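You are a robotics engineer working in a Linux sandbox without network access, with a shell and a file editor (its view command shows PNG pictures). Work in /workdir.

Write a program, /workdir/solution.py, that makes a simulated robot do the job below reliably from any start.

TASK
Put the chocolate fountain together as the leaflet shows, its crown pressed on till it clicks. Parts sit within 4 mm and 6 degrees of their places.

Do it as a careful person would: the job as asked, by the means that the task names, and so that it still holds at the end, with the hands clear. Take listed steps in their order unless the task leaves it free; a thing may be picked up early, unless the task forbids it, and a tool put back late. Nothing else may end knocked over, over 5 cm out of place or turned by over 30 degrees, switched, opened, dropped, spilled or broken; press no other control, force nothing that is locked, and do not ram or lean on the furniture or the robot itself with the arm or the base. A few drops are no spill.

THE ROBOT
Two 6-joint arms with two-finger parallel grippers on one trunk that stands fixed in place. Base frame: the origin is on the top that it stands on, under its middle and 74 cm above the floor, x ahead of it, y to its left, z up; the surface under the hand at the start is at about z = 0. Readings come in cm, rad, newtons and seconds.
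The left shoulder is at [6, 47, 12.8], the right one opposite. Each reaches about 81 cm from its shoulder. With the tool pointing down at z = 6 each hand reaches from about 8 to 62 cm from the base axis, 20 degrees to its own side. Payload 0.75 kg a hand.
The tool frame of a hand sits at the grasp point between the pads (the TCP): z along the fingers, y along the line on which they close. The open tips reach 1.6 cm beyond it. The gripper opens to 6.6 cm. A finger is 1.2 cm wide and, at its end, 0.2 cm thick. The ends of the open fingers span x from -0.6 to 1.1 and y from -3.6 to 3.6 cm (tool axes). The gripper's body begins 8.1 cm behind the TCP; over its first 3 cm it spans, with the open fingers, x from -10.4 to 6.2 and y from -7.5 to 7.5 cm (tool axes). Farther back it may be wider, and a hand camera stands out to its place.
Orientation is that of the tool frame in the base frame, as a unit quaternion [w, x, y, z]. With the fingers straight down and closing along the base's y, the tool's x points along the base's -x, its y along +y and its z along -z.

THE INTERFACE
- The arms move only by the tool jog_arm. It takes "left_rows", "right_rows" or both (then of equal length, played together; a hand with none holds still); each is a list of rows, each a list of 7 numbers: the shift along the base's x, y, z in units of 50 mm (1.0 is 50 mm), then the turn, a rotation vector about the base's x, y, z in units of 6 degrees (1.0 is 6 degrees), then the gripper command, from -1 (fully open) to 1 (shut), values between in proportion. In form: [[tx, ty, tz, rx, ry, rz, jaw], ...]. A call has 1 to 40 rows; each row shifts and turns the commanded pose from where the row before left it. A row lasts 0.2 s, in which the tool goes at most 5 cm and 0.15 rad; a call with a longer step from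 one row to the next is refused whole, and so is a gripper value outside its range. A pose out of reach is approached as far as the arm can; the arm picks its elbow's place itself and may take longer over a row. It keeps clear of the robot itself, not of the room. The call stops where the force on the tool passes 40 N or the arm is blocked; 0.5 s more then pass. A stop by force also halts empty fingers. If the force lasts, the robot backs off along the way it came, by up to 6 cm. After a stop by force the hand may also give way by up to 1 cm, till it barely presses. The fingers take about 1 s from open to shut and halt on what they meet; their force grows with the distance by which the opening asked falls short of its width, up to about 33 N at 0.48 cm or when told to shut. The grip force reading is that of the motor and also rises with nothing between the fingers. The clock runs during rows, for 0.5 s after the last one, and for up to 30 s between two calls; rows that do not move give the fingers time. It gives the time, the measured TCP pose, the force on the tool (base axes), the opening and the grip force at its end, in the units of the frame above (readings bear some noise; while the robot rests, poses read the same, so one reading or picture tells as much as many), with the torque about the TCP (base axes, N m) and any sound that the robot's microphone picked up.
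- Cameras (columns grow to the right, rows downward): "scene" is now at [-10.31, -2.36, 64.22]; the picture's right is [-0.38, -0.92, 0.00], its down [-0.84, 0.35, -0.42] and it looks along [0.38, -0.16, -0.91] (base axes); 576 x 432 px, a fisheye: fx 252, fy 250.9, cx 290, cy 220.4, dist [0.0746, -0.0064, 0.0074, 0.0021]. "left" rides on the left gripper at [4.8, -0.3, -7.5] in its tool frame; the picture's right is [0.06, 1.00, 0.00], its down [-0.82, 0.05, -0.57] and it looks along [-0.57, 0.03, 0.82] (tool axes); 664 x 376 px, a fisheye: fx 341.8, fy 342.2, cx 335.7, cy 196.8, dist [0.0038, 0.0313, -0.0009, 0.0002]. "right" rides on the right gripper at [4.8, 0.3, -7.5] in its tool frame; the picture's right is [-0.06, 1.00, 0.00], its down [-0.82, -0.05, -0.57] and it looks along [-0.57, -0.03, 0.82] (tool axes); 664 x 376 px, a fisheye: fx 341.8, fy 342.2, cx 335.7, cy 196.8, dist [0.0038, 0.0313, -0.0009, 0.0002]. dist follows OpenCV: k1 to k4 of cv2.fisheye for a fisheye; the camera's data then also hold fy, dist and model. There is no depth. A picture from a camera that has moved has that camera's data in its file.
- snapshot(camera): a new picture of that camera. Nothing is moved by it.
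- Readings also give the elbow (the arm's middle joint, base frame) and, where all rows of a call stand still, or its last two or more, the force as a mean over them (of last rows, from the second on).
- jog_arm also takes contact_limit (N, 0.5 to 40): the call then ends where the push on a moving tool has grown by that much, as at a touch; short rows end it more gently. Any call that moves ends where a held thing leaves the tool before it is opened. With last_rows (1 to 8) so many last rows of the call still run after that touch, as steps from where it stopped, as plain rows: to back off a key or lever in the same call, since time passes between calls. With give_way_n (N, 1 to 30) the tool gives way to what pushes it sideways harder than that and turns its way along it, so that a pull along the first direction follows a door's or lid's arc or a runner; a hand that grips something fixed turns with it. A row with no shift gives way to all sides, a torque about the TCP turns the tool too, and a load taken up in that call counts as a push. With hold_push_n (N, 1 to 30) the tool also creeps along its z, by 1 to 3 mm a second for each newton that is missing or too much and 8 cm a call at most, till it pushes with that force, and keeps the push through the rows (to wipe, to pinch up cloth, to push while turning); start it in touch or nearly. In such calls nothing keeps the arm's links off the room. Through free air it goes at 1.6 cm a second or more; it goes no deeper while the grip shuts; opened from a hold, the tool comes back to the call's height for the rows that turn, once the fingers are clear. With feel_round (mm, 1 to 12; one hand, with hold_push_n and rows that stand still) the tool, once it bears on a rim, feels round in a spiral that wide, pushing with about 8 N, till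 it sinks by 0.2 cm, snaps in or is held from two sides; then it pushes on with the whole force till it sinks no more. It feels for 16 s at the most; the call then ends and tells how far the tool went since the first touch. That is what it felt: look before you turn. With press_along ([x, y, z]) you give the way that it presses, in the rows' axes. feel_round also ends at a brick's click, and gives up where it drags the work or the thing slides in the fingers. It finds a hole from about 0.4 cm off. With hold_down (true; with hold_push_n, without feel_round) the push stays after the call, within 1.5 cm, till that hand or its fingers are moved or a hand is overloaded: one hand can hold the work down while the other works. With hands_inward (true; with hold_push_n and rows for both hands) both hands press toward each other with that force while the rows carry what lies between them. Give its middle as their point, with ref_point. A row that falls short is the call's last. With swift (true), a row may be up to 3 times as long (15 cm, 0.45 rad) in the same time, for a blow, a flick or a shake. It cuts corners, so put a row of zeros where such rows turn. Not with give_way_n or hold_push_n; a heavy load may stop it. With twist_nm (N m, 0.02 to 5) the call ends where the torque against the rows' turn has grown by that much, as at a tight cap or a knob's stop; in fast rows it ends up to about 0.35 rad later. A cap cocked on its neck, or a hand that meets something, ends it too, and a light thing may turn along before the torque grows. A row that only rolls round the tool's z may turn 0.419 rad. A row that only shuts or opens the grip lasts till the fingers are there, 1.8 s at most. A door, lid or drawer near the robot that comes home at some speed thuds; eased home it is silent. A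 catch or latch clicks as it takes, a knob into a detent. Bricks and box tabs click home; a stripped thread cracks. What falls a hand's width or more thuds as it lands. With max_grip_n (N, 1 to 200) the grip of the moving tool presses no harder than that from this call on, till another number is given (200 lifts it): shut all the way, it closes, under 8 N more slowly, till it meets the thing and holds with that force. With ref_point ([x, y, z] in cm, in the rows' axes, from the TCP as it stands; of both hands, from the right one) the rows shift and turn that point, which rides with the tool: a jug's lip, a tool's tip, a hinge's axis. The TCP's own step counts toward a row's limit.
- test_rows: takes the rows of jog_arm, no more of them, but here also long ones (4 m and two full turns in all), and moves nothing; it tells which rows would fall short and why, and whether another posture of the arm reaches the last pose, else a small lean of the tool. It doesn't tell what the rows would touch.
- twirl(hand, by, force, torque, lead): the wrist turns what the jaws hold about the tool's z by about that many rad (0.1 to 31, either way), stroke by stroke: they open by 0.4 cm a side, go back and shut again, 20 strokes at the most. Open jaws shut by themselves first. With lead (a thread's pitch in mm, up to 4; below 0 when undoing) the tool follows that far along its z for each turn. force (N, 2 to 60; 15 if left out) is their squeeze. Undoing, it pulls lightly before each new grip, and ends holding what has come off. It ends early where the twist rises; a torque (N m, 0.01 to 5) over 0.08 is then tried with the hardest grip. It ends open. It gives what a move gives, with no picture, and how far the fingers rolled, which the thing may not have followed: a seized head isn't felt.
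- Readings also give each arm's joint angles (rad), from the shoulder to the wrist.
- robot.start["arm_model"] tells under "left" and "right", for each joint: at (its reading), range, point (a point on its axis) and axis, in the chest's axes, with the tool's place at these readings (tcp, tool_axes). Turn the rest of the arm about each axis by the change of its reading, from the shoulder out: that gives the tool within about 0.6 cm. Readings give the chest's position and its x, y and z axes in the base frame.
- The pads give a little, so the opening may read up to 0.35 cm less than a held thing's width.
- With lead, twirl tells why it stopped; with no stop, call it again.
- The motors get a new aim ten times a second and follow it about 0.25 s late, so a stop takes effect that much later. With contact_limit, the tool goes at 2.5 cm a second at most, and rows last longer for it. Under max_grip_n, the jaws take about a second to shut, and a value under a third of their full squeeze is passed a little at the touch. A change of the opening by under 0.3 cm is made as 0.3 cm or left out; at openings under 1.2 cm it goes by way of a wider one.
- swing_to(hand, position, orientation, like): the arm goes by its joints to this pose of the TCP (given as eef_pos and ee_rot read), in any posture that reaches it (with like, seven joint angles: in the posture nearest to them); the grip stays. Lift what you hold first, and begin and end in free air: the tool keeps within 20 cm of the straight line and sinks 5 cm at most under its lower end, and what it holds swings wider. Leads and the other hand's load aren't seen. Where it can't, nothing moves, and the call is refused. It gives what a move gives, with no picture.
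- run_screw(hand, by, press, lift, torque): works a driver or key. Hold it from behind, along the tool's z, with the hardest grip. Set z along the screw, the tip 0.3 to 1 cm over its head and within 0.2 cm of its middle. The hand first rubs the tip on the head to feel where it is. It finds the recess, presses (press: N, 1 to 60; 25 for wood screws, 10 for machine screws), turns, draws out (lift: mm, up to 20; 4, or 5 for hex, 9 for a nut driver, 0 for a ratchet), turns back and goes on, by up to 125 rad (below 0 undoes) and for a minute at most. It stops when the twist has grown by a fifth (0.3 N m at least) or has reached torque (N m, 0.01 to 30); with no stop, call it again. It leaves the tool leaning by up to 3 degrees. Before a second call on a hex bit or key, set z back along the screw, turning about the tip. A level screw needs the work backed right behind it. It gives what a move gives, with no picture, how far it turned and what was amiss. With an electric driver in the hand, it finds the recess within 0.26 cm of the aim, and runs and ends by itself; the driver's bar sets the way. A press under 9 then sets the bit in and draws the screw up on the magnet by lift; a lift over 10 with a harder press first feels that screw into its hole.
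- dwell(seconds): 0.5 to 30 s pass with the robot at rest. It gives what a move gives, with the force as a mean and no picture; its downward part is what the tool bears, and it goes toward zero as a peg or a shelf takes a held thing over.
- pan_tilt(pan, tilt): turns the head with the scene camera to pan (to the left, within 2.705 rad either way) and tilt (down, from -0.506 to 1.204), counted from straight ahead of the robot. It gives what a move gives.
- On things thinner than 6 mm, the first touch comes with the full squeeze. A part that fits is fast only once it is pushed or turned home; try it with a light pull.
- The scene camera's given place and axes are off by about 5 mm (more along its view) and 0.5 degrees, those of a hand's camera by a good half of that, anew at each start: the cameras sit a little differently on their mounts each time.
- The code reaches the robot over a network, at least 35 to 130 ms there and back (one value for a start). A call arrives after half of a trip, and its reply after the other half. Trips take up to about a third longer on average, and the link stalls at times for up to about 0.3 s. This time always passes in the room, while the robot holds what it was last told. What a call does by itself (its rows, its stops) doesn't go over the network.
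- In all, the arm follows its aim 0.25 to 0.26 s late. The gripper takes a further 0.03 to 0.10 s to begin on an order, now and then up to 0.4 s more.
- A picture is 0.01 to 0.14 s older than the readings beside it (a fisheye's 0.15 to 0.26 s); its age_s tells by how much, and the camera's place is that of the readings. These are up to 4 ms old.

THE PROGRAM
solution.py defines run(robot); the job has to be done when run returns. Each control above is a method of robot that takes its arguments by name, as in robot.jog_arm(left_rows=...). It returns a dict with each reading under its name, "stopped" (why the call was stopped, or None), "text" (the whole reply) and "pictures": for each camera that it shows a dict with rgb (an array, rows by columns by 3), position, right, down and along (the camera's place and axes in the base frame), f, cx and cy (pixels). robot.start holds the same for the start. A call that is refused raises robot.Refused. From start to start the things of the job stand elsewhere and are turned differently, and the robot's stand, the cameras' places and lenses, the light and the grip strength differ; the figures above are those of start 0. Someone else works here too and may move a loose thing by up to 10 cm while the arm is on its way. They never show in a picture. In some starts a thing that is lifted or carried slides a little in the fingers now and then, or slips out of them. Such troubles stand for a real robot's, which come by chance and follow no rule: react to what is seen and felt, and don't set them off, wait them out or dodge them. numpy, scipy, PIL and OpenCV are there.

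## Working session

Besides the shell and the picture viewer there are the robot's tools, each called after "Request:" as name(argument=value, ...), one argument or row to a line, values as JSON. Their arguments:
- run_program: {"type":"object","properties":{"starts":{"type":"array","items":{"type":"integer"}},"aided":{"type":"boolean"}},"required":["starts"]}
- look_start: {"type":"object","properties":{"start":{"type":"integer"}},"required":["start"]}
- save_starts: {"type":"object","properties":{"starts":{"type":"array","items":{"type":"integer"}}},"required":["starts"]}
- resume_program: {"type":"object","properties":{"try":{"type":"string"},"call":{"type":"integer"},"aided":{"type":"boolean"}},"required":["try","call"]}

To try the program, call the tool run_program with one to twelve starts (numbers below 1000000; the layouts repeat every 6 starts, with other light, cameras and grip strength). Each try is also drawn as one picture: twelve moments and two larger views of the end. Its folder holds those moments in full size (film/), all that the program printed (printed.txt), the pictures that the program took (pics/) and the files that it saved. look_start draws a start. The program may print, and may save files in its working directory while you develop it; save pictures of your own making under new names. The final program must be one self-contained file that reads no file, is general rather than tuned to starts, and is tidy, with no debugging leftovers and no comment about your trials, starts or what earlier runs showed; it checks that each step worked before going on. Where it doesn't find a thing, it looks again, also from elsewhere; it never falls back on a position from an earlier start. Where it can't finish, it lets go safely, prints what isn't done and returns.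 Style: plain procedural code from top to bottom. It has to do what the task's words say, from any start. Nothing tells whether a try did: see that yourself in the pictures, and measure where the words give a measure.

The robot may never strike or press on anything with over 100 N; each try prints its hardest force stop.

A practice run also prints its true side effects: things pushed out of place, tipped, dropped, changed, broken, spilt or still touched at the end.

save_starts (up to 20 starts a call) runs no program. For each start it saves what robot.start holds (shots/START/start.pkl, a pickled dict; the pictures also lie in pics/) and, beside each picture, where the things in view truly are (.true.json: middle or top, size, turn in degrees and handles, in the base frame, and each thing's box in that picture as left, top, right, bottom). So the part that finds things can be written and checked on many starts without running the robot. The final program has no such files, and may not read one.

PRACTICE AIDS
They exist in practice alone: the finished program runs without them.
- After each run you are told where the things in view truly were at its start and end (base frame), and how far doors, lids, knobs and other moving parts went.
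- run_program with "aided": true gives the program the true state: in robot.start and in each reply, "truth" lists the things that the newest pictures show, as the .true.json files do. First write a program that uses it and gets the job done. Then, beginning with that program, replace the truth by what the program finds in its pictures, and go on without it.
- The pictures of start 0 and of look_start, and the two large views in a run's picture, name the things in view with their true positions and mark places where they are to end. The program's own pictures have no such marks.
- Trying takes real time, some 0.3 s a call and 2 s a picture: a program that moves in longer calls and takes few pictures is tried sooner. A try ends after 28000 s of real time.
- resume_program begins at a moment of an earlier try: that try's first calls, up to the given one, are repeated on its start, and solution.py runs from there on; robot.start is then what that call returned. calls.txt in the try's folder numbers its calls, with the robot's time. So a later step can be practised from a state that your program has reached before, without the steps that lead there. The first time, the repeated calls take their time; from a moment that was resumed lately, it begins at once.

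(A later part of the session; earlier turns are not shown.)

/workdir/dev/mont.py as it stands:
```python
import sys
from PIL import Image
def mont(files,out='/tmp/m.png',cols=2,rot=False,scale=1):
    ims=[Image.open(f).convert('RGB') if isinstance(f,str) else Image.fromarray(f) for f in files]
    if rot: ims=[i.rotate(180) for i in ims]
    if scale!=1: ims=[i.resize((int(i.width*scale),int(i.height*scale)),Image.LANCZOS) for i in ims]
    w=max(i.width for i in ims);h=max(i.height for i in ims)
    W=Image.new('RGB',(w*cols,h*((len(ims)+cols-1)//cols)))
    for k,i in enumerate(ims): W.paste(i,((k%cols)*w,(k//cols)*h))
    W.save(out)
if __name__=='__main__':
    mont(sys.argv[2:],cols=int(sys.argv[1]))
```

```bash
cd /workdir/dev; ls -la . src; cat src/a_head.py
```

```text
.:
total 397328
drwxr-xr-x 3 agent agent      4096 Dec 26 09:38 .
drwxr-xr-x 7 agent agent      4096 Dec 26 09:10 ..
-rw-r--r-- 1 agent agent 176129101 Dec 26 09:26 G.pkl
-rw-r--r-- 1 agent agent 176572381 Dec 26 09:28 G2.pkl
-rw-r--r-- 1 agent agent  36016900 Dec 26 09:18 ba.pkl
-rw-r--r-- 1 agent agent      3887 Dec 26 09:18 ba.py
-rw-r--r-- 1 agent agent      2690 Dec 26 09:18 ba2.py
-rw-r--r-- 1 agent agent       993 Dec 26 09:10 e1.py
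-rw-r--r-- 1 agent agent       894 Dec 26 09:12 e2.py
-rw-r--r-- 1 agent agent      1955 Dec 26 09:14 e3.py
-rw-r--r-- 1 agent agent      1625 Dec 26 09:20 e4.py
-rw-r--r-- 1 agent agent      2286 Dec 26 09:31 e5.py
-rw-r--r-- 1 agent agent      2985 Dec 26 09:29 fing.py
-rw-r--r-- 1 agent agent      1434 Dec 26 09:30 fr.py
-rw-r--r-- 1 agent agent      7141 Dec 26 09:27 geo.py
-rw-r--r-- 1 agent agent      3254 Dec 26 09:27 geo2.py
-rw-r--r-- 1 agent agent      1170 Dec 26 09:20 kin.py
-rw-r--r-- 1 agent agent      2664 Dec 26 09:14 lib0.py
-rwxr-xr-x 1 agent agent        61 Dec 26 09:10 mk.sh
-rw-r--r-- 1 agent agent       611 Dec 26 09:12 mont.py
-rw-r--r-- 1 agent agent       680 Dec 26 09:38 off.py
drwxr-xr-x 2 agent agent      4096 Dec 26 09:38 src
-rw-r--r-- 1 agent agent       553 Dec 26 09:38 t1.py
-rw-r--r-- 1 agent agent      1287 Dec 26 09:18 tb.py
-rw-r--r-- 1 agent agent  18038257 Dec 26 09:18 views.pkl
-rw-r--r-- 1 agent agent      1595 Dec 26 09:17 vis0.py

src:
total 36
drwxr-xr-x 2 agent agent  4096 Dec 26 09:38 .
drwxr-xr-x 3 agent agent  4096 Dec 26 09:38 ..
-rw-r--r-- 1 agent agent  8401 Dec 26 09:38 a_head.py
-rw-r--r-- 1 agent agent 15266 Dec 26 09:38 b_see.py
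"""Puts the chocolate fountain together: basin, column, auger, large, medium and small tier, crown.

The parts are round, so their rims are fitted to the edges in the pictures. One Kalman filter holds
the poses of the parts together with the errors of the joints and of the cameras' mounts. All moves
are planned in true coordinates and turned into the motors' coordinates with that filter.
Lengths are in cm, poses are 4 x 4 matrices, and a part's origin is the middle of its underside.
"""
import itertools
import time
from types import SimpleNamespace

import cv2
import numpy as np
from scipy.linalg import block_diag
from scipy.ndimage import map_coordinates
from scipy.spatial.transform import Rotation

DEG = np.pi / 180
HANDS = ("left", "right")

# solid: rings (bottom, top, inner radius, outer radius) that make up the part.
# rims: circles (radius, height, +1 if brighter inside and -1 if darker, 1 if it always shows well).
SHAPES = {
    "base": dict(
        solid=[(0, 0.8, 0, 7.9), (0.8, 4, 0, 7.2), (4, 7, 0, 6.6), (7, 9.4, 0, 1.2)],
        rims=[(6.6, 7, 1, 1), (1.2, 9.4, -1, 0), (1.2, 7, -1, 0)]),
    "basin": dict(
        solid=[(0, 0.4, 1.24, 6.5), (0.4, 2.3, 2.5, 2.8), (0.4, 2, 6.8, 8.2), (2, 3.4, 8.4, 9.6)],
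        rims=[(9.62, 3.4, 1, 1), (1.24, 0.4, -1, 1), (2.55, 2.4, -1, 0), (2.4, 0.4, 1, 0), (2.8, 2.4, 1, 0)]),
    "column": dict(
        solid=[(0, 6.1, 1.3, 2.35), (6.1, 9.9, 1.3, 2.1), (9.9, 13.3, 1.3, 1.85), (13.3, 16.6, 1.3, 1.58)],
        rims=[(1.58, 16.6, 1, 1), (1.3, 16.6, -1, 1), (1.85, 13.3, 1, 0), (2.1, 9.9, 1, 0), (2.35, 6.1, 1, 0)]),
    "auger": dict(
        solid=[(0, 3.2, 0, 0.45), (3.2, 14.8, 0, 1.2), (14.8, 18.4, 0, 0.45)],
        rims=[(0.45, 18.4, 1, 0), (0.45, 0, 1, 0)]),
    "large tier": dict(
        solid=[(0, 1.5, 5.5, 7), (1.5, 3, 2.6, 5.5), (3, 4.6, 2.13, 2.5)],
        rims=[(2.13, 4.6, -1, 1), (2.5, 4.6, 1, 0)]),
    "medium tier": dict(
        solid=[(0, 1.3, 4.4, 5.6), (1.3, 2.6, 2.3, 4.5), (2.6, 4.2, 1.87, 2.25)],
        rims=[(1.87, 4.2, -1, 1), (2.25, 4.2, 1, 0)]),
    "small tier": dict(
        solid=[(0, 1.1, 3.3, 4.3), (1.1, 2.2, 2.1, 3.5), (2.2, 3.8, 1.62, 2)],
        rims=[(1.62, 3.8, -1, 1), (2, 3.8, 1, 0)]),
    "crown": dict(
        solid=[(0, 1.1, 1.6, 2), (1.1, 1.4, 1.27, 2.3), (1.4, 2.7, 2.3, 2.6)],
        rims=[(2.6, 2.7, 1, 1), (1.27, 1.4, -1, 1), (2.3, 2.7, -1, 0)]),
}
HOLDER = (0, 2.8, 0, 5.3)
AUGER_FOOT = 0.6
LEAFLET = (42, 19.3, 26.5)

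# Outline of a finger as its hand's camera sees it, in the tool frame; y counts from its inner face.
FINGER = np.array([[-2.255, 0.488, -4.678], [-0.13, -0.079, 1.478], [0.796, 0.003, 1.696], [1.763, 2.008, -3.057]])
FULL_OPENING = 6.6
JOINT_LOW = np.array([-1.2, -1.7, 0.45, -2.9, 0.25, -3.0])
JOINT_HIGH = np.array([1.3, 1.17, 2.95, 2.9, 2.15, 3.0])
JOINT_PLAY = np.array([0.2, 0.12, 0.12, 0.15, 0.15, 0.15]) * DEG


class Trouble(Exception):
    """A step that did not work."""


W = SimpleNamespace()


# ---------------------------------------------------------------- geometry

def turn(vector):
    return cv2.Rodrigues(np.asarray(vector, float))[0]


def turn_vector(matrix):
    return Rotation.from_matrix(matrix).as_rotvec()


def pose(position, rotation=None):
    result = np.eye(4)
    result[:3, 3] = position
    if rotation is not None:
        result[:3, :3] = rotation
    return result


def place(frame, points):
    return np.asarray(points, float) @ frame[:3, :3].T + frame[:3, 3]


def raised(frame, by):
    return pose([0, 0, by]) @ frame


def length(vectors):
    return np.linalg.norm(vectors, axis=-1)


def attitude(heading, lean):
    """The fingers lean by `lean` degrees from straight down toward `heading`, the camera above them."""
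    return turn([0, 0, heading * DEG]) @ turn([0, -lean * DEG, 0]) @ np.diag([1.0, -1, -1])


def heading_of(frame):
    return np.arctan2(frame[0, 1], -frame[1, 1]) / DEG % 360


def side(hand):
    return 1 if hand == "left" else -1


def shoulder(hand):
    return np.array([6, 47 * side(hand), 12.8])


def forward(hand, q):
    """The tool's pose and the elbow's place for six joint angles."""
    upper = turn([0, 0, q[0]]) @ turn([0, q[1], 0])
    fore = upper @ turn([0, q[2], 0])
    tool = fore @ turn([0, 0, q[3]]) @ turn([0, q[4], 0]) @ turn([0, 0, q[5]])
    elbow = shoulder(hand) + upper @ [6, 0, 30]
    return pose(elbow + 30 * fore[:, 2] + 20 * tool[:, 2], tool), elbow


def inverse(hand, tool):
    """Joint angles, elbow up, for a pose of the tool; beyond its reach the arm is stretched."""
    wrist = tool[:3, 3] - 20 * tool[:3, 2] - shoulder(hand)
    reach, upper, crook = length(wrist), np.hypot(6, 30), np.arctan2(6, 30)
    q0 = np.arctan2(wrist[1], wrist[0])
    q1 = (np.arctan2(length(wrist[:2]), wrist[2]) - crook
          - np.arccos(np.clip((upper ** 2 + reach ** 2 - 900) / (2 * upper * reach), -1, 1)))
    q2 = np.pi + crook - np.arccos(np.clip((upper ** 2 + 900 - reach ** 2) / (60 * upper), -1, 1))
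    rest = (turn([0, 0, q0]) @ turn([0, q1 + q2, 0])).T @ tool[:3, :3]
    return np.array([q0, q1, q2, np.arctan2(rest[1, 2], rest[0, 2]),
                     np.arccos(np.clip(rest[2, 2], -1, 1)), np.arctan2(rest[2, 1], -rest[2, 0])])


# ---------------------------------------------------------------- the filter's state

def read_pose(hand):
    w, x, y, z = W.read[hand + "_ee_rot"]
    return pose(W.read[hand + "_eef_pos"], Rotation.from_quat([x, y, z, w]).as_matrix())


def given_pose(picture):
    u, _, vt = np.linalg.svd(np.array([picture["right"], picture["down"], picture["along"]], float).T)
    return pose(picture["position"], u @ vt)


def note(reply):
    W.read = reply
    W.joints = {hand: inverse(hand, read_pose(hand)) for hand in HANDS}
    return reply


def begin(robot):
    W.robot = robot
    note(robot.start)
    spreads = {"scene": [0.6 * DEG] * 3 + [0.6] * 3}
    for hand in HANDS:
        spreads[hand] = [0.3 * DEG] * 3 + [0.3] * 3
        spreads[hand, "offset"] = np.array([2.5, 1.5, 1.5, 4, 3, 3]) * DEG
        spreads[hand, "play"] = JOINT_PLAY
    for name in SHAPES:
        spreads[name] = np.ones(5)
    ends = np.cumsum([len(spread) for spread in spreads.values()])
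    W.at = {key: np.arange(end - len(spreads[key]), end) for key, end in zip(spreads, ends)}
    W.x = np.zeros(ends[-1])
    W.cov = np.diag(np.concatenate(list(spreads.values())) ** 2)
    W.mount = {hand: np.linalg.inv(read_pose(hand)) @ given_pose(robot.start["pictures"][hand]) for hand in HANDS}
    W.seen_joints = dict(W.joints)
    W.jaw = {hand: -1.0 for hand in HANDS}
    W.known, W.built, W.held, W.furniture = set(), [], {}, {}


def joint_error(hand, x):
    return x[W.at[hand, "offset"]] + x[W.at[hand, "play"]]


def hand_pose(hand, x=None):
    return forward(hand, W.joints[hand] + joint_error(hand, W.x if x is None else x))[0]


def camera_pose(view, x):
    error = x[W.at[view.camera]]
    nominal = given_pose(view.picture) if view.camera == "scene" else hand_pose(view.camera, x) @ W.mount[view.camera]
    return nominal @ pose(error[3:], turn(error[:3]))


def part_pose(name, x=None):
    state = (W.x if x is None else x)[W.at[name]]
    own = pose(state[:3], turn([state[3], state[4], 0]))
    if name in W.held:
        hand, frame = W.held[name]
        return hand_pose(hand, x) @ frame @ own
    return own


def spot(name):
    return part_pose(name)[:3, 3]


def tilt_of(name):
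    return np.arccos(min(1, part_pose(name)[2, 2])) / DEG


def set_part(name, position, across, up, tilt, axis=(0, 0, 1)):
    """Starts a part's estimate anew, with these spreads (cm, cm, degrees)."""
    at = W.at[name]
    W.x[at] = [*position, -np.arcsin(axis[1]), np.arcsin(axis[0])]
    W.cov[at, :] = W.cov[:, at] = 0
    W.cov[at, at] = np.array([across, across, up, tilt * DEG, tilt * DEG]) ** 2
    W.known.add(name)


def loosen(name, across, up, tilt):
    at = W.at[name]
    W.cov[at, at] += np.array([across, across, up, tilt * DEG, tilt * DEG]) ** 2


def age_play():
    """The play in the joints is known the less, the farther they have moved since the last picture."""
    for hand in HANDS:
        keep = 0.95 * np.exp(-np.abs(W.joints[hand] - W.seen_joints[hand]).sum() / 0.6)
        at = W.at[hand, "play"]
        W.x[at] *= keep
        W.cov[at, :] *= keep
        W.cov[:, at] *= keep
        W.cov[at, at] += (1 - keep ** 2) * JOINT_PLAY ** 2
    W.seen_joints = dict(W.joints)
```

```bash
cd /workdir/dev; cat src/b_see.py; cat off.py; cat t1.py; cat mk.sh
```

```text
# ---------------------------------------------------------------- seeing

def project(picture, camera, points):
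    local = (points - camera[:3, 3]) @ camera[:3, :3]
    off_axis = length(local[..., :2]) + 1e-12
    angle = np.arctan2(off_axis, local[..., 2])
    bent = angle * np.polyval([*picture["dist"][::-1], 1], angle ** 2) / off_axis
    return local[..., :2] * bent[..., None] * [picture["f"], picture["fy"]] + [picture["cx"], picture["cy"]]


def sample(image, pixels):
    return map_coordinates(image, [pixels[..., 1], pixels[..., 0]], order=1, mode="nearest")


def take_view(camera):
    time.sleep(0.2)
    picture = W.robot.snapshot(camera=camera)["pictures"][camera]
    age_play()
    grey = picture["rgb"].astype(np.float32).mean(axis=2)
    grey *= 110 / np.clip(grey.mean(), 60, 160)
    soft = cv2.GaussianBlur(grey, (0, 0), 1.3)
    slope = np.dstack([cv2.Sobel(soft, cv2.CV_32F, 1, 0), cv2.Sobel(soft, cv2.CV_32F, 0, 1)]) / 8
    view = SimpleNamespace(camera=camera, picture=picture, grey=cv2.GaussianBlur(grey, (0, 0), 0.7), slope=slope)
    view.blocked = np.zeros(grey.shape, np.uint8)
    if camera != "scene":
        for sign in (-1, 1):
            corners = finger_corners(camera, sign)
            corners[0] += 0.1 * (corners[0] - corners[1])
            corners[3] += 0.1 * (corners[2] - corners[3])
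            outline = project(picture, camera_pose(view, W.x), place(hand_pose(camera), corners))
            far = [[2000 * sign, outline[3, 1]], [2000 * sign, 2000], [outline[0, 0], 2000]]
            cv2.fillPoly(view.blocked, [np.vstack([outline, far]).round().astype(np.int32)], 1)
        view.blocked = cv2.dilate(view.blocked, np.ones((9, 9), np.uint8))
    return view


def finger_corners(hand, sign):
    return (FINGER + [0, W.read[hand + "_opening"] / 2, 0]) * [1, sign, 1]


def hidden(points, eye, skip):
    """Which of the points lie behind a part, seen from `eye`."""
    result = np.zeros(len(points), bool)
    for name in W.known - skip:
        back = np.linalg.inv(part_pose(name))
        start = place(back, points)
        ray = place(back, eye) - start
        ray[np.abs(ray[:, 2]) < 1e-6, 2] = 1e-6
        nearest = -(start[:, :2] * ray[:, :2]).sum(axis=1) / (length(ray[:, :2]) ** 2 + 1e-9)
        for low, high, inner, outer in SHAPES[name]["solid"]:
            ends = np.sort(np.clip((np.array([[low + 0.05], [high - 0.05]]) - start[:, 2]) / ray[:, 2], 0, 1), axis=0)
            first, last, least = (length(start[:, :2] + s[:, None] * ray[:, :2]) for s in (*ends, np.clip(nearest, *ends)))
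            result |= (ends[1] > ends[0]) & (np.maximum(first, last) > inner + 0.04) & (least < outer - 0.04)
    return result


def part_lines(name, eye, focal):
    """Yields a part's edges as points, tangents and outward directions in its own frame."""
    for radius, height, sign, sure in SHAPES[name]["rims"]:
        count = int(np.clip(2 * radius * focal / length(eye - [0, 0, height]), 16, 120))
        angle = np.arange(count) * 2 * np.pi / count
        out = np.stack([np.cos(angle), np.sin(angle), 0 * angle], axis=1)
        yield radius * out + [0, 0, height], np.cross([0, 0, 1], out), out, sign, sure
    if name == "auger":
        radius = SHAPES[name]["rims"][0][0]
        graze = np.arccos(min(1, radius / length(eye[:2])))
        for angle in np.arctan2(eye[1], eye[0]) + np.array([-graze, graze]):
            for low, high, sure in ((0.2, 3, 1), (3.4, 14.8, 0), (15.4, 18.2, 1)):
                heights = np.arange(low, high, 0.2)
                out = np.tile([np.cos(angle), np.sin(angle), 0], (len(heights), 1))
                up = np.tile([0, 0, 1.0], (len(heights), 1))
                yield radius * out + heights[:, None] * up, up, out, 1, sure


def finger_lines(hand):
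    for sign in (-1, 1):
        corners = finger_corners(hand, sign)
        for k, count in enumerate((30, 5, 25)):
            along = np.tile(corners[k + 1] - corners[k], (count, 1))
            share = np.linspace(0.25, 0.75, count) if k == 1 else np.linspace(0.05, 0.95, count)
            out = np.tile([0.5 * k, -sign * (k < 2), k / 2], (count, 1))
            yield corners[k] + share[:, None] * along, along, out, -1, 1


def frame_of(view, name, x):
    return hand_pose(view.camera, x) if name == "fingers" else part_pose(name, x)


def expected_edges(view, name, x):
    """The points of a part's (or the fingers') edges that should show in the picture, or None."""
    camera, frame = camera_pose(view, x), frame_of(view, name, x)
    eye = place(np.linalg.inv(frame), camera[:3, 3])
    lines = list(finger_lines(view.camera) if name == "fingers" else part_lines(name, eye, view.picture["f"]))
    points, along, out = (np.vstack([line[k] for line in lines]) for k in range(3))
    line = np.repeat(np.arange(len(lines)), [len(one[0]) for one in lines])
    sign, sure = (np.array([one[k] for one in lines])[line] for k in (3, 4))
    pixels, ahead, outside = (project(view.picture, camera, place(frame, points + 0.01 * step)) for step in (0, along, out))
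    normal = (ahead - pixels)[:, ::-1] * [1, -1]
    normal *= np.sign(((outside - pixels) * normal).sum(axis=1))[:, None] / (length(normal)[:, None] + 1e-12)
    keep = ((pixels > 4) & (pixels < np.array(view.grey.shape[::-1]) - 5)).all(axis=1)
    if name != "fingers":
        keep[keep] = view.blocked[pixels[keep, 1].astype(int), pixels[keep, 0].astype(int)] == 0
        keep[keep] = ~hidden(place(frame, points[keep]), camera[:3, 3], {name} & {"auger"})
    if keep.sum() < 10:
        return None
    return SimpleNamespace(name=name, points=points[keep], normal=normal[keep], line=line[keep], sign=sign[keep],
                           sure=sure[keep] > 0, scale=view.picture["f"] / length(eye - points[keep]).mean())


def pixels_and_slopes(view, edges, x):
    """Where the edge points fall in the picture, and how that changes with the state."""
    def pixels(state):
        return project(view.picture, camera_pose(view, state), place(frame_of(view, edges.name, state), edges.points))
    keys = {view.camera} | ({edges.name} & set(SHAPES))
    for hand in HANDS:
        holds = edges.name == "fingers" and view.camera == hand or W.held.get(edges.name, [None])[0] == hand
        if holds != (view.camera == hand):
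            keys |= {(hand, "offset"), (hand, "play")}
    here = pixels(x)
    slopes = np.zeros((*here.shape, len(x)))
    for k in np.concatenate([W.at[key] for key in keys]):
        slopes[..., k] = (pixels(x + 1e-5 * np.eye(len(x))[k]) - here) / 1e-5
    return here, slopes


def seek(view, name, x, root):
    """Searches a part along the three ways in which its picture is least certain.

    The state is x plus root times unit noise. Gives the narrowed x and root, or None if it isn't there."""
    edges = expected_edges(view, name, x)
    if edges is None:
        return None
    pixels, slopes = pixels_and_slopes(view, edges, x)
    moves = slopes @ root
    _, sizes, ways = np.linalg.svd(np.einsum("nk,nkj->nj", edges.normal, moves), full_matrices=False)
    ways, sizes = ways[:3], sizes[:3] / np.sqrt(len(pixels))
    steps = np.maximum(0.8 / np.maximum(sizes, 1e-3), 0.1)
    grid = np.array(list(itertools.product(*(step * np.arange(-int(3.6 / step), int(3.6 / step) + 1) for step in steps))))
    grid = grid[length(grid) < 4.2]
    every = slice(None, None, 1 + len(pixels) // 120)
    shifts, weight = (moves @ ways.T)[every], np.where(edges.sure, 1, 0.4)[every]
    inward = (-edges.normal * edges.sign[:, None])[every]
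    scores = []
    for chunk in np.array_split(grid, 1 + len(grid) // 4000):
        where = np.rint(pixels[every] + np.einsum("nkj,gj->gnk", shifts, chunk)).astype(int)
        u, v = (np.clip(where[..., k], 0, view.grey.shape[1 - k] - 1) for k in (0, 1))
        slope = view.slope[v, u]
        match = np.tanh((slope * inward).sum(axis=2) / 8) * (slope * inward).sum(axis=2) ** 2 / (length(slope) ** 2 + 1)
        scores.append(match @ weight / weight.sum())
    scores = np.concatenate(scores)
    best = np.argmax(scores - 0.004 * length(grid) ** 2)
    if scores[best] < 0.2:
        return None
    shrink = 1 - np.minimum(1, steps)
    return x + root @ ways.T @ grid[best], root - (root @ ways.T * shrink) @ ways


def nearest_edge(view, edges, pixels, reach):
    """How far along its normal each point is from the strongest edge near it, and whether there is one."""
    along = np.arange(-reach - 1, reach + 1.01, 0.5)
    grey = sample(view.grey, pixels[:, None] + along[:, None] * edges.normal[:, None])
    drop, along = (grey[:, :-2] - grey[:, 2:]) * edges.sign[:, None], along[1:-1]
    peak = np.clip((drop * np.exp(-0.5 * (along / reach) ** 2)).argmax(axis=1), 1, len(along) - 2)
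    before, top, after = (drop[np.arange(len(peak)), peak + k] for k in (-1, 0, 1))
    fine = np.clip(0.5 * (before - after) / np.minimum(before - 2 * top + after, -1e-6), -1, 1)
    return along[peak] + 0.5 * fine, top > 6


def fit_edges(view, names, x, root):
    """Pulls the state onto the picture's edges. Gives it, its covariance and each part's share of matched points."""
    size = len(x)
    noise = np.linalg.solve(root, x - W.x)
    for reach in (4, 3, 2, 1.5):
        x = W.x + root @ noise
        found = []
        for edges in filter(None, (expected_edges(view, name, x) for name in names)):
            pixels, slopes = pixels_and_slopes(view, edges, x)
            found.append((edges, np.einsum("nk,nkj->nj", edges.normal, slopes) @ root, *nearest_edge(view, edges, pixels, reach)))
        if not found:
            return W.x, W.cov, {}
        # Each line may be off as a whole, by blur, light or its model: three more unknowns for each.
        biases = []
        for edges, *_ in found:
            modes = np.column_stack([np.full(len(edges.line), np.hypot(0.25, 0.012 * edges.scale)), 0.12 * edges.normal])
            biases.append(np.hstack([modes * (edges.line == line)[:, None] for line in np.unique(edges.line)]))
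        slopes = np.hstack([np.vstack([one[1] for one in found]), block_diag(*biases)])
        gaps, shows = (np.concatenate([one[k] for one in found]) for k in (2, 3))
        step = np.zeros(slopes.shape[1])
        for _ in range(6):
            weight = shows / (1 + ((gaps - slopes @ step) / (0.3 * reach)) ** 2) / 0.35 ** 2
            information = slopes.T @ (slopes * weight[:, None]) + np.eye(len(step))
            step = np.linalg.solve(information, slopes.T @ (weight * gaps) - np.pad(noise, (0, len(step) - size)))
        noise = noise + step[:size]
    matched = np.split(shows & (np.abs(gaps - slopes @ step) < 0.7), np.cumsum([len(one[2]) for one in found])[:-1])
    shares = {one[0].name: np.average(good, weights=np.where(one[0].sure, 1, 0.15)) for one, good in zip(found, matched)}
    return W.x + root @ noise, root @ np.linalg.inv(information)[:size, :size] @ root.T, shares


def update(view, first=(), fingers=False):
    """Corrects the state from a picture. Gives the names of the parts that it shows where they are expected."""
    root = np.linalg.cholesky(W.cov + 1e-12 * np.eye(len(W.x)))
    names = ["fingers"] * fingers + [name for name in dict.fromkeys([*first, *SHAPES]) if name in W.known]
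    x, narrowed, seen = W.x, root, []
    for name in names:
        result = seek(view, name, x, narrowed)
        if result:
            x, narrowed = result
            seen.append(name)
    while seen:
        fitted, cov, shares = fit_edges(view, seen, x, root)
        good = [name for name in seen if shares.get(name, 0) > 0.42]
        if good == seen:
            W.x, W.cov = fitted, cov
            break
        seen = good
    return seen


def look(camera, *first, fingers=False):
    return update(take_view(camera), first, fingers)


# ---------------------------------------------------------------- finding things on the table

CELL = 0.25
GRID = np.stack(np.meshgrid(np.arange(-20, 62, CELL), np.arange(-56, 56, CELL), indexing="ij"), axis=-1)


def table_scores(view, names):
    """For each part a map of how well it would match the picture, standing at each cell of the table."""
    camera = camera_pose(view, W.x)
    rgb = cv2.GaussianBlur(view.picture["rgb"].astype(np.float32), (0, 0), 0.8) + 4

    def flat(image, height):
        points = np.dstack([GRID, np.full(GRID.shape[:2], height)])
        pixels = project(view.picture, camera, points).astype(np.float32)
        return cv2.remap(image, pixels[..., 0], pixels[..., 1], cv2.INTER_LINEAR)

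    def offsets(radius):
        span = CELL * np.arange(-int(radius / CELL) - 2, int(radius / CELL) + 3)
        return np.stack(np.meshgrid(span, span, indexing="ij"), axis=-1)

    def band(image, height, inner, outer):
        distance = length(offsets(outer))
        kernel = ((distance >= inner) & (distance <= outer)).astype(np.float32)
        return cv2.filter2D(flat(image, height), -1, kernel / kernel.sum())

    def rim(radius, height, sign):
        slope = np.stack(np.gradient(flat(view.grey, height)), axis=-1)
        slope /= np.hypot(length(slope), 10)[..., None]
        out = offsets(radius)
        ring = np.exp(-0.5 * ((length(out) - radius) / 0.15) ** 2)
        kernel = -sign * out / radius * (ring / ring.sum())[..., None]
        return sum(cv2.filter2D(slope[..., k], -1, kernel[..., k]) for k in (0, 1))

    # The parts are grey or white, the table is tinted.
    tint = (rgb[..., 0] - rgb[..., 2]) / rgb.sum(axis=2)
    middle = (np.abs(GRID - [22, 0]) < [20, 35]).all(axis=-1)
    plain = np.clip(1.3 - 1.5 * tint / max(0.05, np.percentile(flat(tint, 0)[middle], 70)), 0, 1).astype(np.float32)
    light = plain * np.clip((view.grey - 50) / 50, 0, 1)
    dark = np.clip((75 - view.grey) / 35, 0, 1)
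    scores = {}
    for name in names:
        rims, outer = SHAPES[name]["rims"], max(ring[3] for ring in SHAPES[name]["solid"])
        if name == "base":
            terms = [rim(*rims[0][:3]), band(light, 7, 2.5, 6), band(dark, 8.2, 0, 1)]
        elif name == "basin":
            terms = [rim(*rims[0][:3]), rim(*rims[1][:3]), band(light, 2, 3, 8.5)]
        elif name == "column":
            terms = [rim(*rims[1][:3]), band(dark, 16.6, 0, 1), band(light, 16.6, 1.3, 1.6),
                     1 - np.mean([band(light, height, 2.9, 3.9) for height in (4, 10)], axis=0),
                     np.mean([rim(radius - 0.3, height, -1) + rim(radius, height, 1) for radius, height, *_ in rims[2:]], axis=0) * 3]
        elif name == "auger":
            core = [band(light, height, 0, 0.4) for height in np.arange(5, 18.6, 1.5)]
            around = np.mean([band(light, height, 2, 3) for height in (5, 9, 13, 17)], axis=0)
            ends = 1 - (band(light, 21, 0, 0.5) + band(plain, 1, 1.5, 3)) / 2
            terms = [np.mean(core, axis=0), np.min(core, axis=0), 1.3 - 1.5 * around, ends]
        elif name == "crown":
            terms = [rim(*rims[0][:3]), rim(*rims[1][:3]), band(light, 2.2, 1.6, 2.5), 1 - band(light, 2, 3.2, 4.2)]
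        else:
            terms = [rim(*rims[0][:3]), band(light, 1.5, outer - 2.2, outer - 1.2), band(light, 2.5, 2.6, outer - 1.2),
                     1 - band(light, 0, outer + 0.4, outer + 1.4)]
        scores[name] = np.mean(terms, axis=0) - 0.3 * (1 - np.min(terms, axis=0)) + 0.1
    return scores


import pickle,json,sys,glob
for f in sorted(glob.glob('/workdir/dev/src/[a-e]_*.py')): exec(open(f).read())
from mont import mont
np.set_printoptions(precision=2, suppress=True, linewidth=200)
time.sleep=lambda s:None
TN={'base':'fountain base','basin':'fountain basin','column':'fountain column','crown':'fountain crown'}
class Fake:
    def __init__(s,start): s.start=start; s.pics=start['pictures']
    def snapshot(s,camera): return {'pictures':{camera:s.pics[camera]}}
def truth(st): 
    T={o['name']:np.array(o['centre']) for o in json.load(open(f'/workdir/shots/{st%6}/pics/000_scene.true.json'))['things']}
    return {n:T[TN.get(n,n)] for n in list(SHAPES)+['leaflet']}
exec(open('off.py').read())
for st in range(20):
    begin(Fake(pickle.load(open(f'/workdir/shots/{st}/start.pkl','rb')))); t0=time.time()
    v=take_view('scene'); sc=table_scores(v,SHAPES); T=truth(st); out=[]
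    for n,s in sc.items():
        near=length(GRID-T[n][:2])<2.5; k=np.argmax(np.where(near,s,-9)); e=length(GRID.reshape(-1,2)[k]-T[n][:2])
        far=length(GRID-T[n][:2])>4; j=np.argmax(np.where(far,s,-9))
        out.append('%s %.2f/%.2f %.1f'%(n[:3],s.ravel()[k],s.ravel()[j],e))
    print(st,' | '.join(out),round(time.time()-t0,1))
#!/bin/bash
cd /workdir/dev; cat "$@" > /workdir/solution.py
```

```bash
cd /workdir/dev; cat lib0.py kin.py vis0.py mont.py; cat e5.py; ls /workdir/runs /workdir/runs/006_start0 | head -50
```

```text
import numpy as np, pickle, time
from scipy.spatial.transform import Rotation as Rot
np.set_printoptions(precision=3, suppress=True, linewidth=200)
SH={'left':np.array([6,47,12.8]),'right':np.array([6,-47,12.8])}
def q2R(q): return Rot.from_quat([q[1],q[2],q[3],q[0]]).as_matrix()
def R2q(R):
    q=Rot.from_matrix(R).as_quat(); return [float(q[3]),float(q[0]),float(q[1]),float(q[2])]
def rv(v): return Rot.from_rotvec(v).as_matrix()
def tool_R(az,tilt):
    """az: direction (deg) that the tool's -x points to; tilt: fingers lean toward az (+) or away (-)."""
    return rv([0,0,np.radians(az)])@rv([0,-np.radians(tilt),0])@np.diag([-1.,1,-1])
class G: pass
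S=G(); LOG=[]
def init(robot):
    S.robot=robot; S.r=robot.start; S.jaw={'left':-1,'right':-1}
    S.cmd={h:pose(h) for h in SH}
def pose(h): return np.array(S.r[h+'_eef_pos']),q2R(S.r[h+'_ee_rot'])
def note(r,tag=''):
    if 'left_eef_pos' in r: S.r=r
    LOG.append((tag,{k:v for k,v in r.items()}))
    return r
def rows_to(p0,R0,p,R,jaw,v=3.0,w=0.12):
    d=np.array(p)-p0; a=Rot.from_matrix(R@R0.T).as_rotvec()
    n=int(max(1,np.ceil(np.linalg.norm(d)/v),np.ceil(np.linalg.norm(a)/w)))
    return [[*map(float,d/n/5),*map(float,np.degrees(a)/n/6),float(jaw)] for _ in range(n)]
def show(h,tag=''):
    p,R=pose(h); c,Rc=S.cmd[h]
    print(f"{tag} t={S.r['t']:.1f} {h} p={p} p-cmd={p-c} rot-cmd={np.degrees(Rot.from_matrix(R@Rc.T).as_rotvec())} F={S.r[h+'_contact_force']} open={S.r[h+'_opening']} gf={S.r[h+'_finger_force']} q={S.r[h+'_joint angles']} stop={S.r['stopped']}")
def go(h,p,R=None,jaw=None,v=3.0,w=0.12,settle=1,**kw):
    if jaw is not None: S.jaw[h]=jaw
    p0,R0=S.cmd[h]
    if R is None: R=R0
    rows=rows_to(p0,R0,p,R,S.jaw[h],v,w)+[[0]*6+[S.jaw[h]]]*settle
    for i in range(0,len(rows),40):
        r=note(S.robot.jog_arm(**{h+'_rows':rows[i:i+40]},**kw),'go')
        if r['stopped']: break
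    S.cmd[h]=(np.array(p,float),R)
    show(h,'go')
    if r['stopped'] or 'out of reach' in r['text']:
        print('   !!',[l for l in r['text'].split('\n') if 'reach' in l]); S.cmd[h]=pose(h)
    return r
def swing(h,p,R,like=None):
    kw={} if like is None else {'like':[float(x) for x in like]}
    r=note(S.robot.swing_to(hand=h,position=[float(x) for x in p],orientation=R2q(R),**kw),'swing')
    S.cmd[h]=(np.array(p,float),R); show(h,'swing'); return r
def snap(c,tag=''):
    r=S.robot.snapshot(camera=c); 
    LOG.append(('snap '+tag,{**S.r,**r})); return r['pictures'][c]
def save():
    pickle.dump(LOG,open('log.pkl','wb'))

def top_R(psi,th): return tool_R(psi+180,-th)
def cam_at(h,c,R): return np.array(c,float)-R@np.array([4.8,0.3 if h=='right' else -0.3,-7.5])
def rx(a): c,s=np.cos(a),np.sin(a); return np.array([[1,0,0],[0,c,-s],[0,s,c]])
def ry(a): c,s=np.cos(a),np.sin(a); return np.array([[c,0,s],[0,1,0],[-s,0,c]])
def rz(a): c,s=np.cos(a),np.sin(a); return np.array([[c,-s,0],[s,c,0],[0,0,1]])
SHO={'left':np.array([6,47,12.8]),'right':np.array([6,-47,12.8])}
def canon(h,q7):
    s=-1 if h=='left' else 1
    return np.array([s*q7[0],q7[1],q7[3],s*q7[4],q7[5],s*q7[6]])
def fk(h,q):
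    R1=rz(q[0]); R2=R1@ry(q[1]); e=SHO[h]+R2@[6,0,30]; R3=R2@ry(q[2]); w=e+R3@[0,0,30]
    R4=R3@rz(q[3]); R5=R4@ry(q[4]); R6=R5@rz(q[5]); p=w+R6@[0,0,20]
    ax=[R1[:,2],R2[:,1],R3[:,1],R4[:,2],R5[:,1],R6[:,2]]; pts=[SHO[h],SHO[h],e,w,w,w]
    return p,R6,np.array(ax),np.array(pts)
def ik(h,p,R):
    w=np.array(p)-R[:,2]*20-SHO[h]; q1=np.arctan2(w[1],w[0]); d=np.linalg.norm(w); L1=np.hypot(6,30)
    if d>L1+30-.01: return None
    q2=np.arctan2(np.hypot(w[0],w[1]),w[2])-np.arccos((L1**2+d*d-900)/(2*L1*d))-np.arctan2(6,30)
    q3=np.pi-np.arccos((L1**2+900-d*d)/(60*L1))+np.arctan2(6,30)
    M=(rz(q1)@ry(q2+q3)).T@R
    return np.array([q1,q2,q3,np.arctan2(M[1,2],M[0,2]),np.arccos(np.clip(M[2,2],-1,1)),np.arctan2(M[2,1],-M[2,0])])
import numpy as np, cv2, pickle, json
from scipy.spatial.transform import Rotation as Rot
from scipy.ndimage import map_coordinates
from scipy.optimize import least_squares
np.set_printoptions(precision=3, suppress=True, linewidth=200)
def rv(v): return Rot.from_rotvec(v).as_matrix()
def q2R(q): return Rot.from_quat([q[1],q[2],q[3],q[0]]).as_matrix()
def camRT(pic):
    R=np.array([pic['right'],pic['down'],pic['along']],float).T
    u,_,vt=np.linalg.svd(R); return u@vt,np.array(pic['position'],float)
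def proj_c(pic,X):
    r=np.hypot(X[...,0],X[...,1])+1e-12; th=np.arctan2(r,X[...,2]); k=pic['dist']; t2=th*th
    d=th*(1+t2*(k[0]+t2*(k[1]+t2*(k[2]+t2*k[3]))))/r
    return np.stack([pic['f']*d*X[...,0]+pic['cx'],pic['fy']*d*X[...,1]+pic['cy']],-1)
def proj(pic,R,t,P): return proj_c(pic,(P-t)@R)
def rays(pic,uv):
    uv=np.asarray(uv,float); x=(uv[...,0]-pic['cx'])/pic['f']; y=(uv[...,1]-pic['cy'])/pic['fy']
    d=np.hypot(x,y)+1e-12; th=d.copy(); k=pic['dist']
    for _ in range(12):
        t2=th*th; th=d/(1+t2*(k[0]+t2*(k[1]+t2*(k[2]+t2*k[3]))))
    return np.stack([np.sin(th)*x/d,np.sin(th)*y/d,np.cos(th)],-1)
def circ(c,r,h,a): return np.stack([c[0]+r*np.cos(a),c[1]+r*np.sin(a),np.full_like(a,h)],-1)
def snaps(run):
    L=pickle.load(open(f'/workdir/runs/{run}/log.pkl','rb'))
    return [(t,r,list(r['pictures'].keys())[0],list(r['pictures'].values())[0]) for t,r in L if t.startswith('snap')]
def crop(img,c,half,z):
    M=np.array([[z,0,-z*(c[0]-half)],[0,z,-z*(c[1]-half)]],float)
    return cv2.warpAffine(img,M,(int(2*half*z),int(2*half*z)),flags=cv2.INTER_CUBIC),M
import sys
from PIL import Image
def mont(files,out='/tmp/m.png',cols=2,rot=False,scale=1):
    ims=[Image.open(f).convert('RGB') if isinstance(f,str) else Image.fromarray(f) for f in files]
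    if rot: ims=[i.rotate(180) for i in ims]
    if scale!=1: ims=[i.resize((int(i.width*scale),int(i.height*scale)),Image.LANCZOS) for i in ims]
    w=max(i.width for i in ims);h=max(i.height for i in ims)
    W=Image.new('RGB',(w*cols,h*((len(ims)+cols-1)//cols)))
    for k,i in enumerate(ims): W.paste(i,((k%cols)*w,(k//cols)*h))
    W.save(out)
if __name__=='__main__':
    mont(sys.argv[2:],cols=int(sys.argv[1]))
def jog(h,steps,**kw):
    rows=[[*[float(v) for v in np.array(d[:3])/5],*([float(v) for v in np.array(d[3:])/6] if len(d)>3 else [0,0,0]),-1] for d in steps]
    return note(S.robot.jog_arm(**{h+'_rows':rows},**kw),'jog')
def fmt(v): return '('+' '.join('%5.2f'%x for x in v)+')'
def run(robot):
    init(robot); h='right'; rng=np.random.default_rng(0)
    go(h,[22,-20,32],top_R(150,25)); R=top_R(112,45); go(h,[17,2,30],R); go(h,[17,2,27])
    def er(T): return np.r_[pose(h)[0]-T,np.degrees(Rot.from_matrix(pose(h)[1]@R.T).as_rotvec())]
    T=np.array([17,2,27.])
    print('cycles in one call')
    for i in range(6):
        jog(h,[[.5,0,.75]]*2+[[0,0,0]]+[[-.25,0,-.375]]*4+[[0,0,0]]); print(fmt(er(T)))
    print('cycles in two calls')
    for i in range(6):
        jog(h,[[.5,0,.75]]*2); jog(h,[[-.25,0,-.375]]*4); print(fmt(er(T)))
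    print('big cycles')
    for i in range(5):
        jog(h,[[1,-2,1,3,0,3]]*4); jog(h,[[-1,2,-1,-3,0,-3]]*4); print(fmt(er(T)))
    print('naive')
    for i in range(4):
        T=np.array([17,2,27.])+rng.normal(0,.4,3); out=[]
        for k in range(9):
            jog(h,[-er(T)[:3]*.8]); out.append(np.linalg.norm(er(T)[:2]))
        print(fmt(out),fmt(er(T)))
        e0=er(T); out=[]
        for k in range(4): jog(h,[[0,0,-.25]]); out.append(fmt((er(T)-e0)[:3]))
        print('   descend',*out)
    print('re-approach')
    for i in range(4):
        T=np.array([17,2,27.])+rng.normal(0,.4,3); out=[]
        for k in range(5):
            e=er(T)[:3]; jog(h,[np.array([.5,0,.75])-e/2]*2+[[0,0,0]]+[[-.25,0,-.375]]*4+[[0,0,0]]); out.append(np.linalg.norm(er(T)[:2]))
        print(fmt(out),fmt(er(T)))
        e0=er(T); out=[]
        for k in range(4): jog(h,[[0,0,-.25]]); out.append(fmt((er(T)-e0)[:3]))
        print('   descend',*out)
    print('dither')
    for i in range(4):
        T=np.array([17,2,27.])+rng.normal(0,.4,3); out=[]
        for k in range(5):
            e=er(T)[:3]; a=np.array([.5,.4,.4]); pts=[np.zeros(3)]+[-e+a*s for s in (1,-.85,.7,-.55,.4,-.25,.1,0)]
            jog(h,np.diff(pts,axis=0)); out.append(np.linalg.norm(er(T)[:2]))
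        print(fmt(out),fmt(er(T)))
        e0=er(T); out=[]
        for k in range(4): jog(h,[[0,0,-.25]]); out.append(fmt((er(T)-e0)[:3]))
        print('   descend',*out)
/workdir/runs:
002_start1
003_start0
004_start0
005_start0
006_start0
006_start3
007_start1

/workdir/runs/006_start0:
calls.txt
film
film.png
log.pkl
pics
printed.txt
solution.py
```

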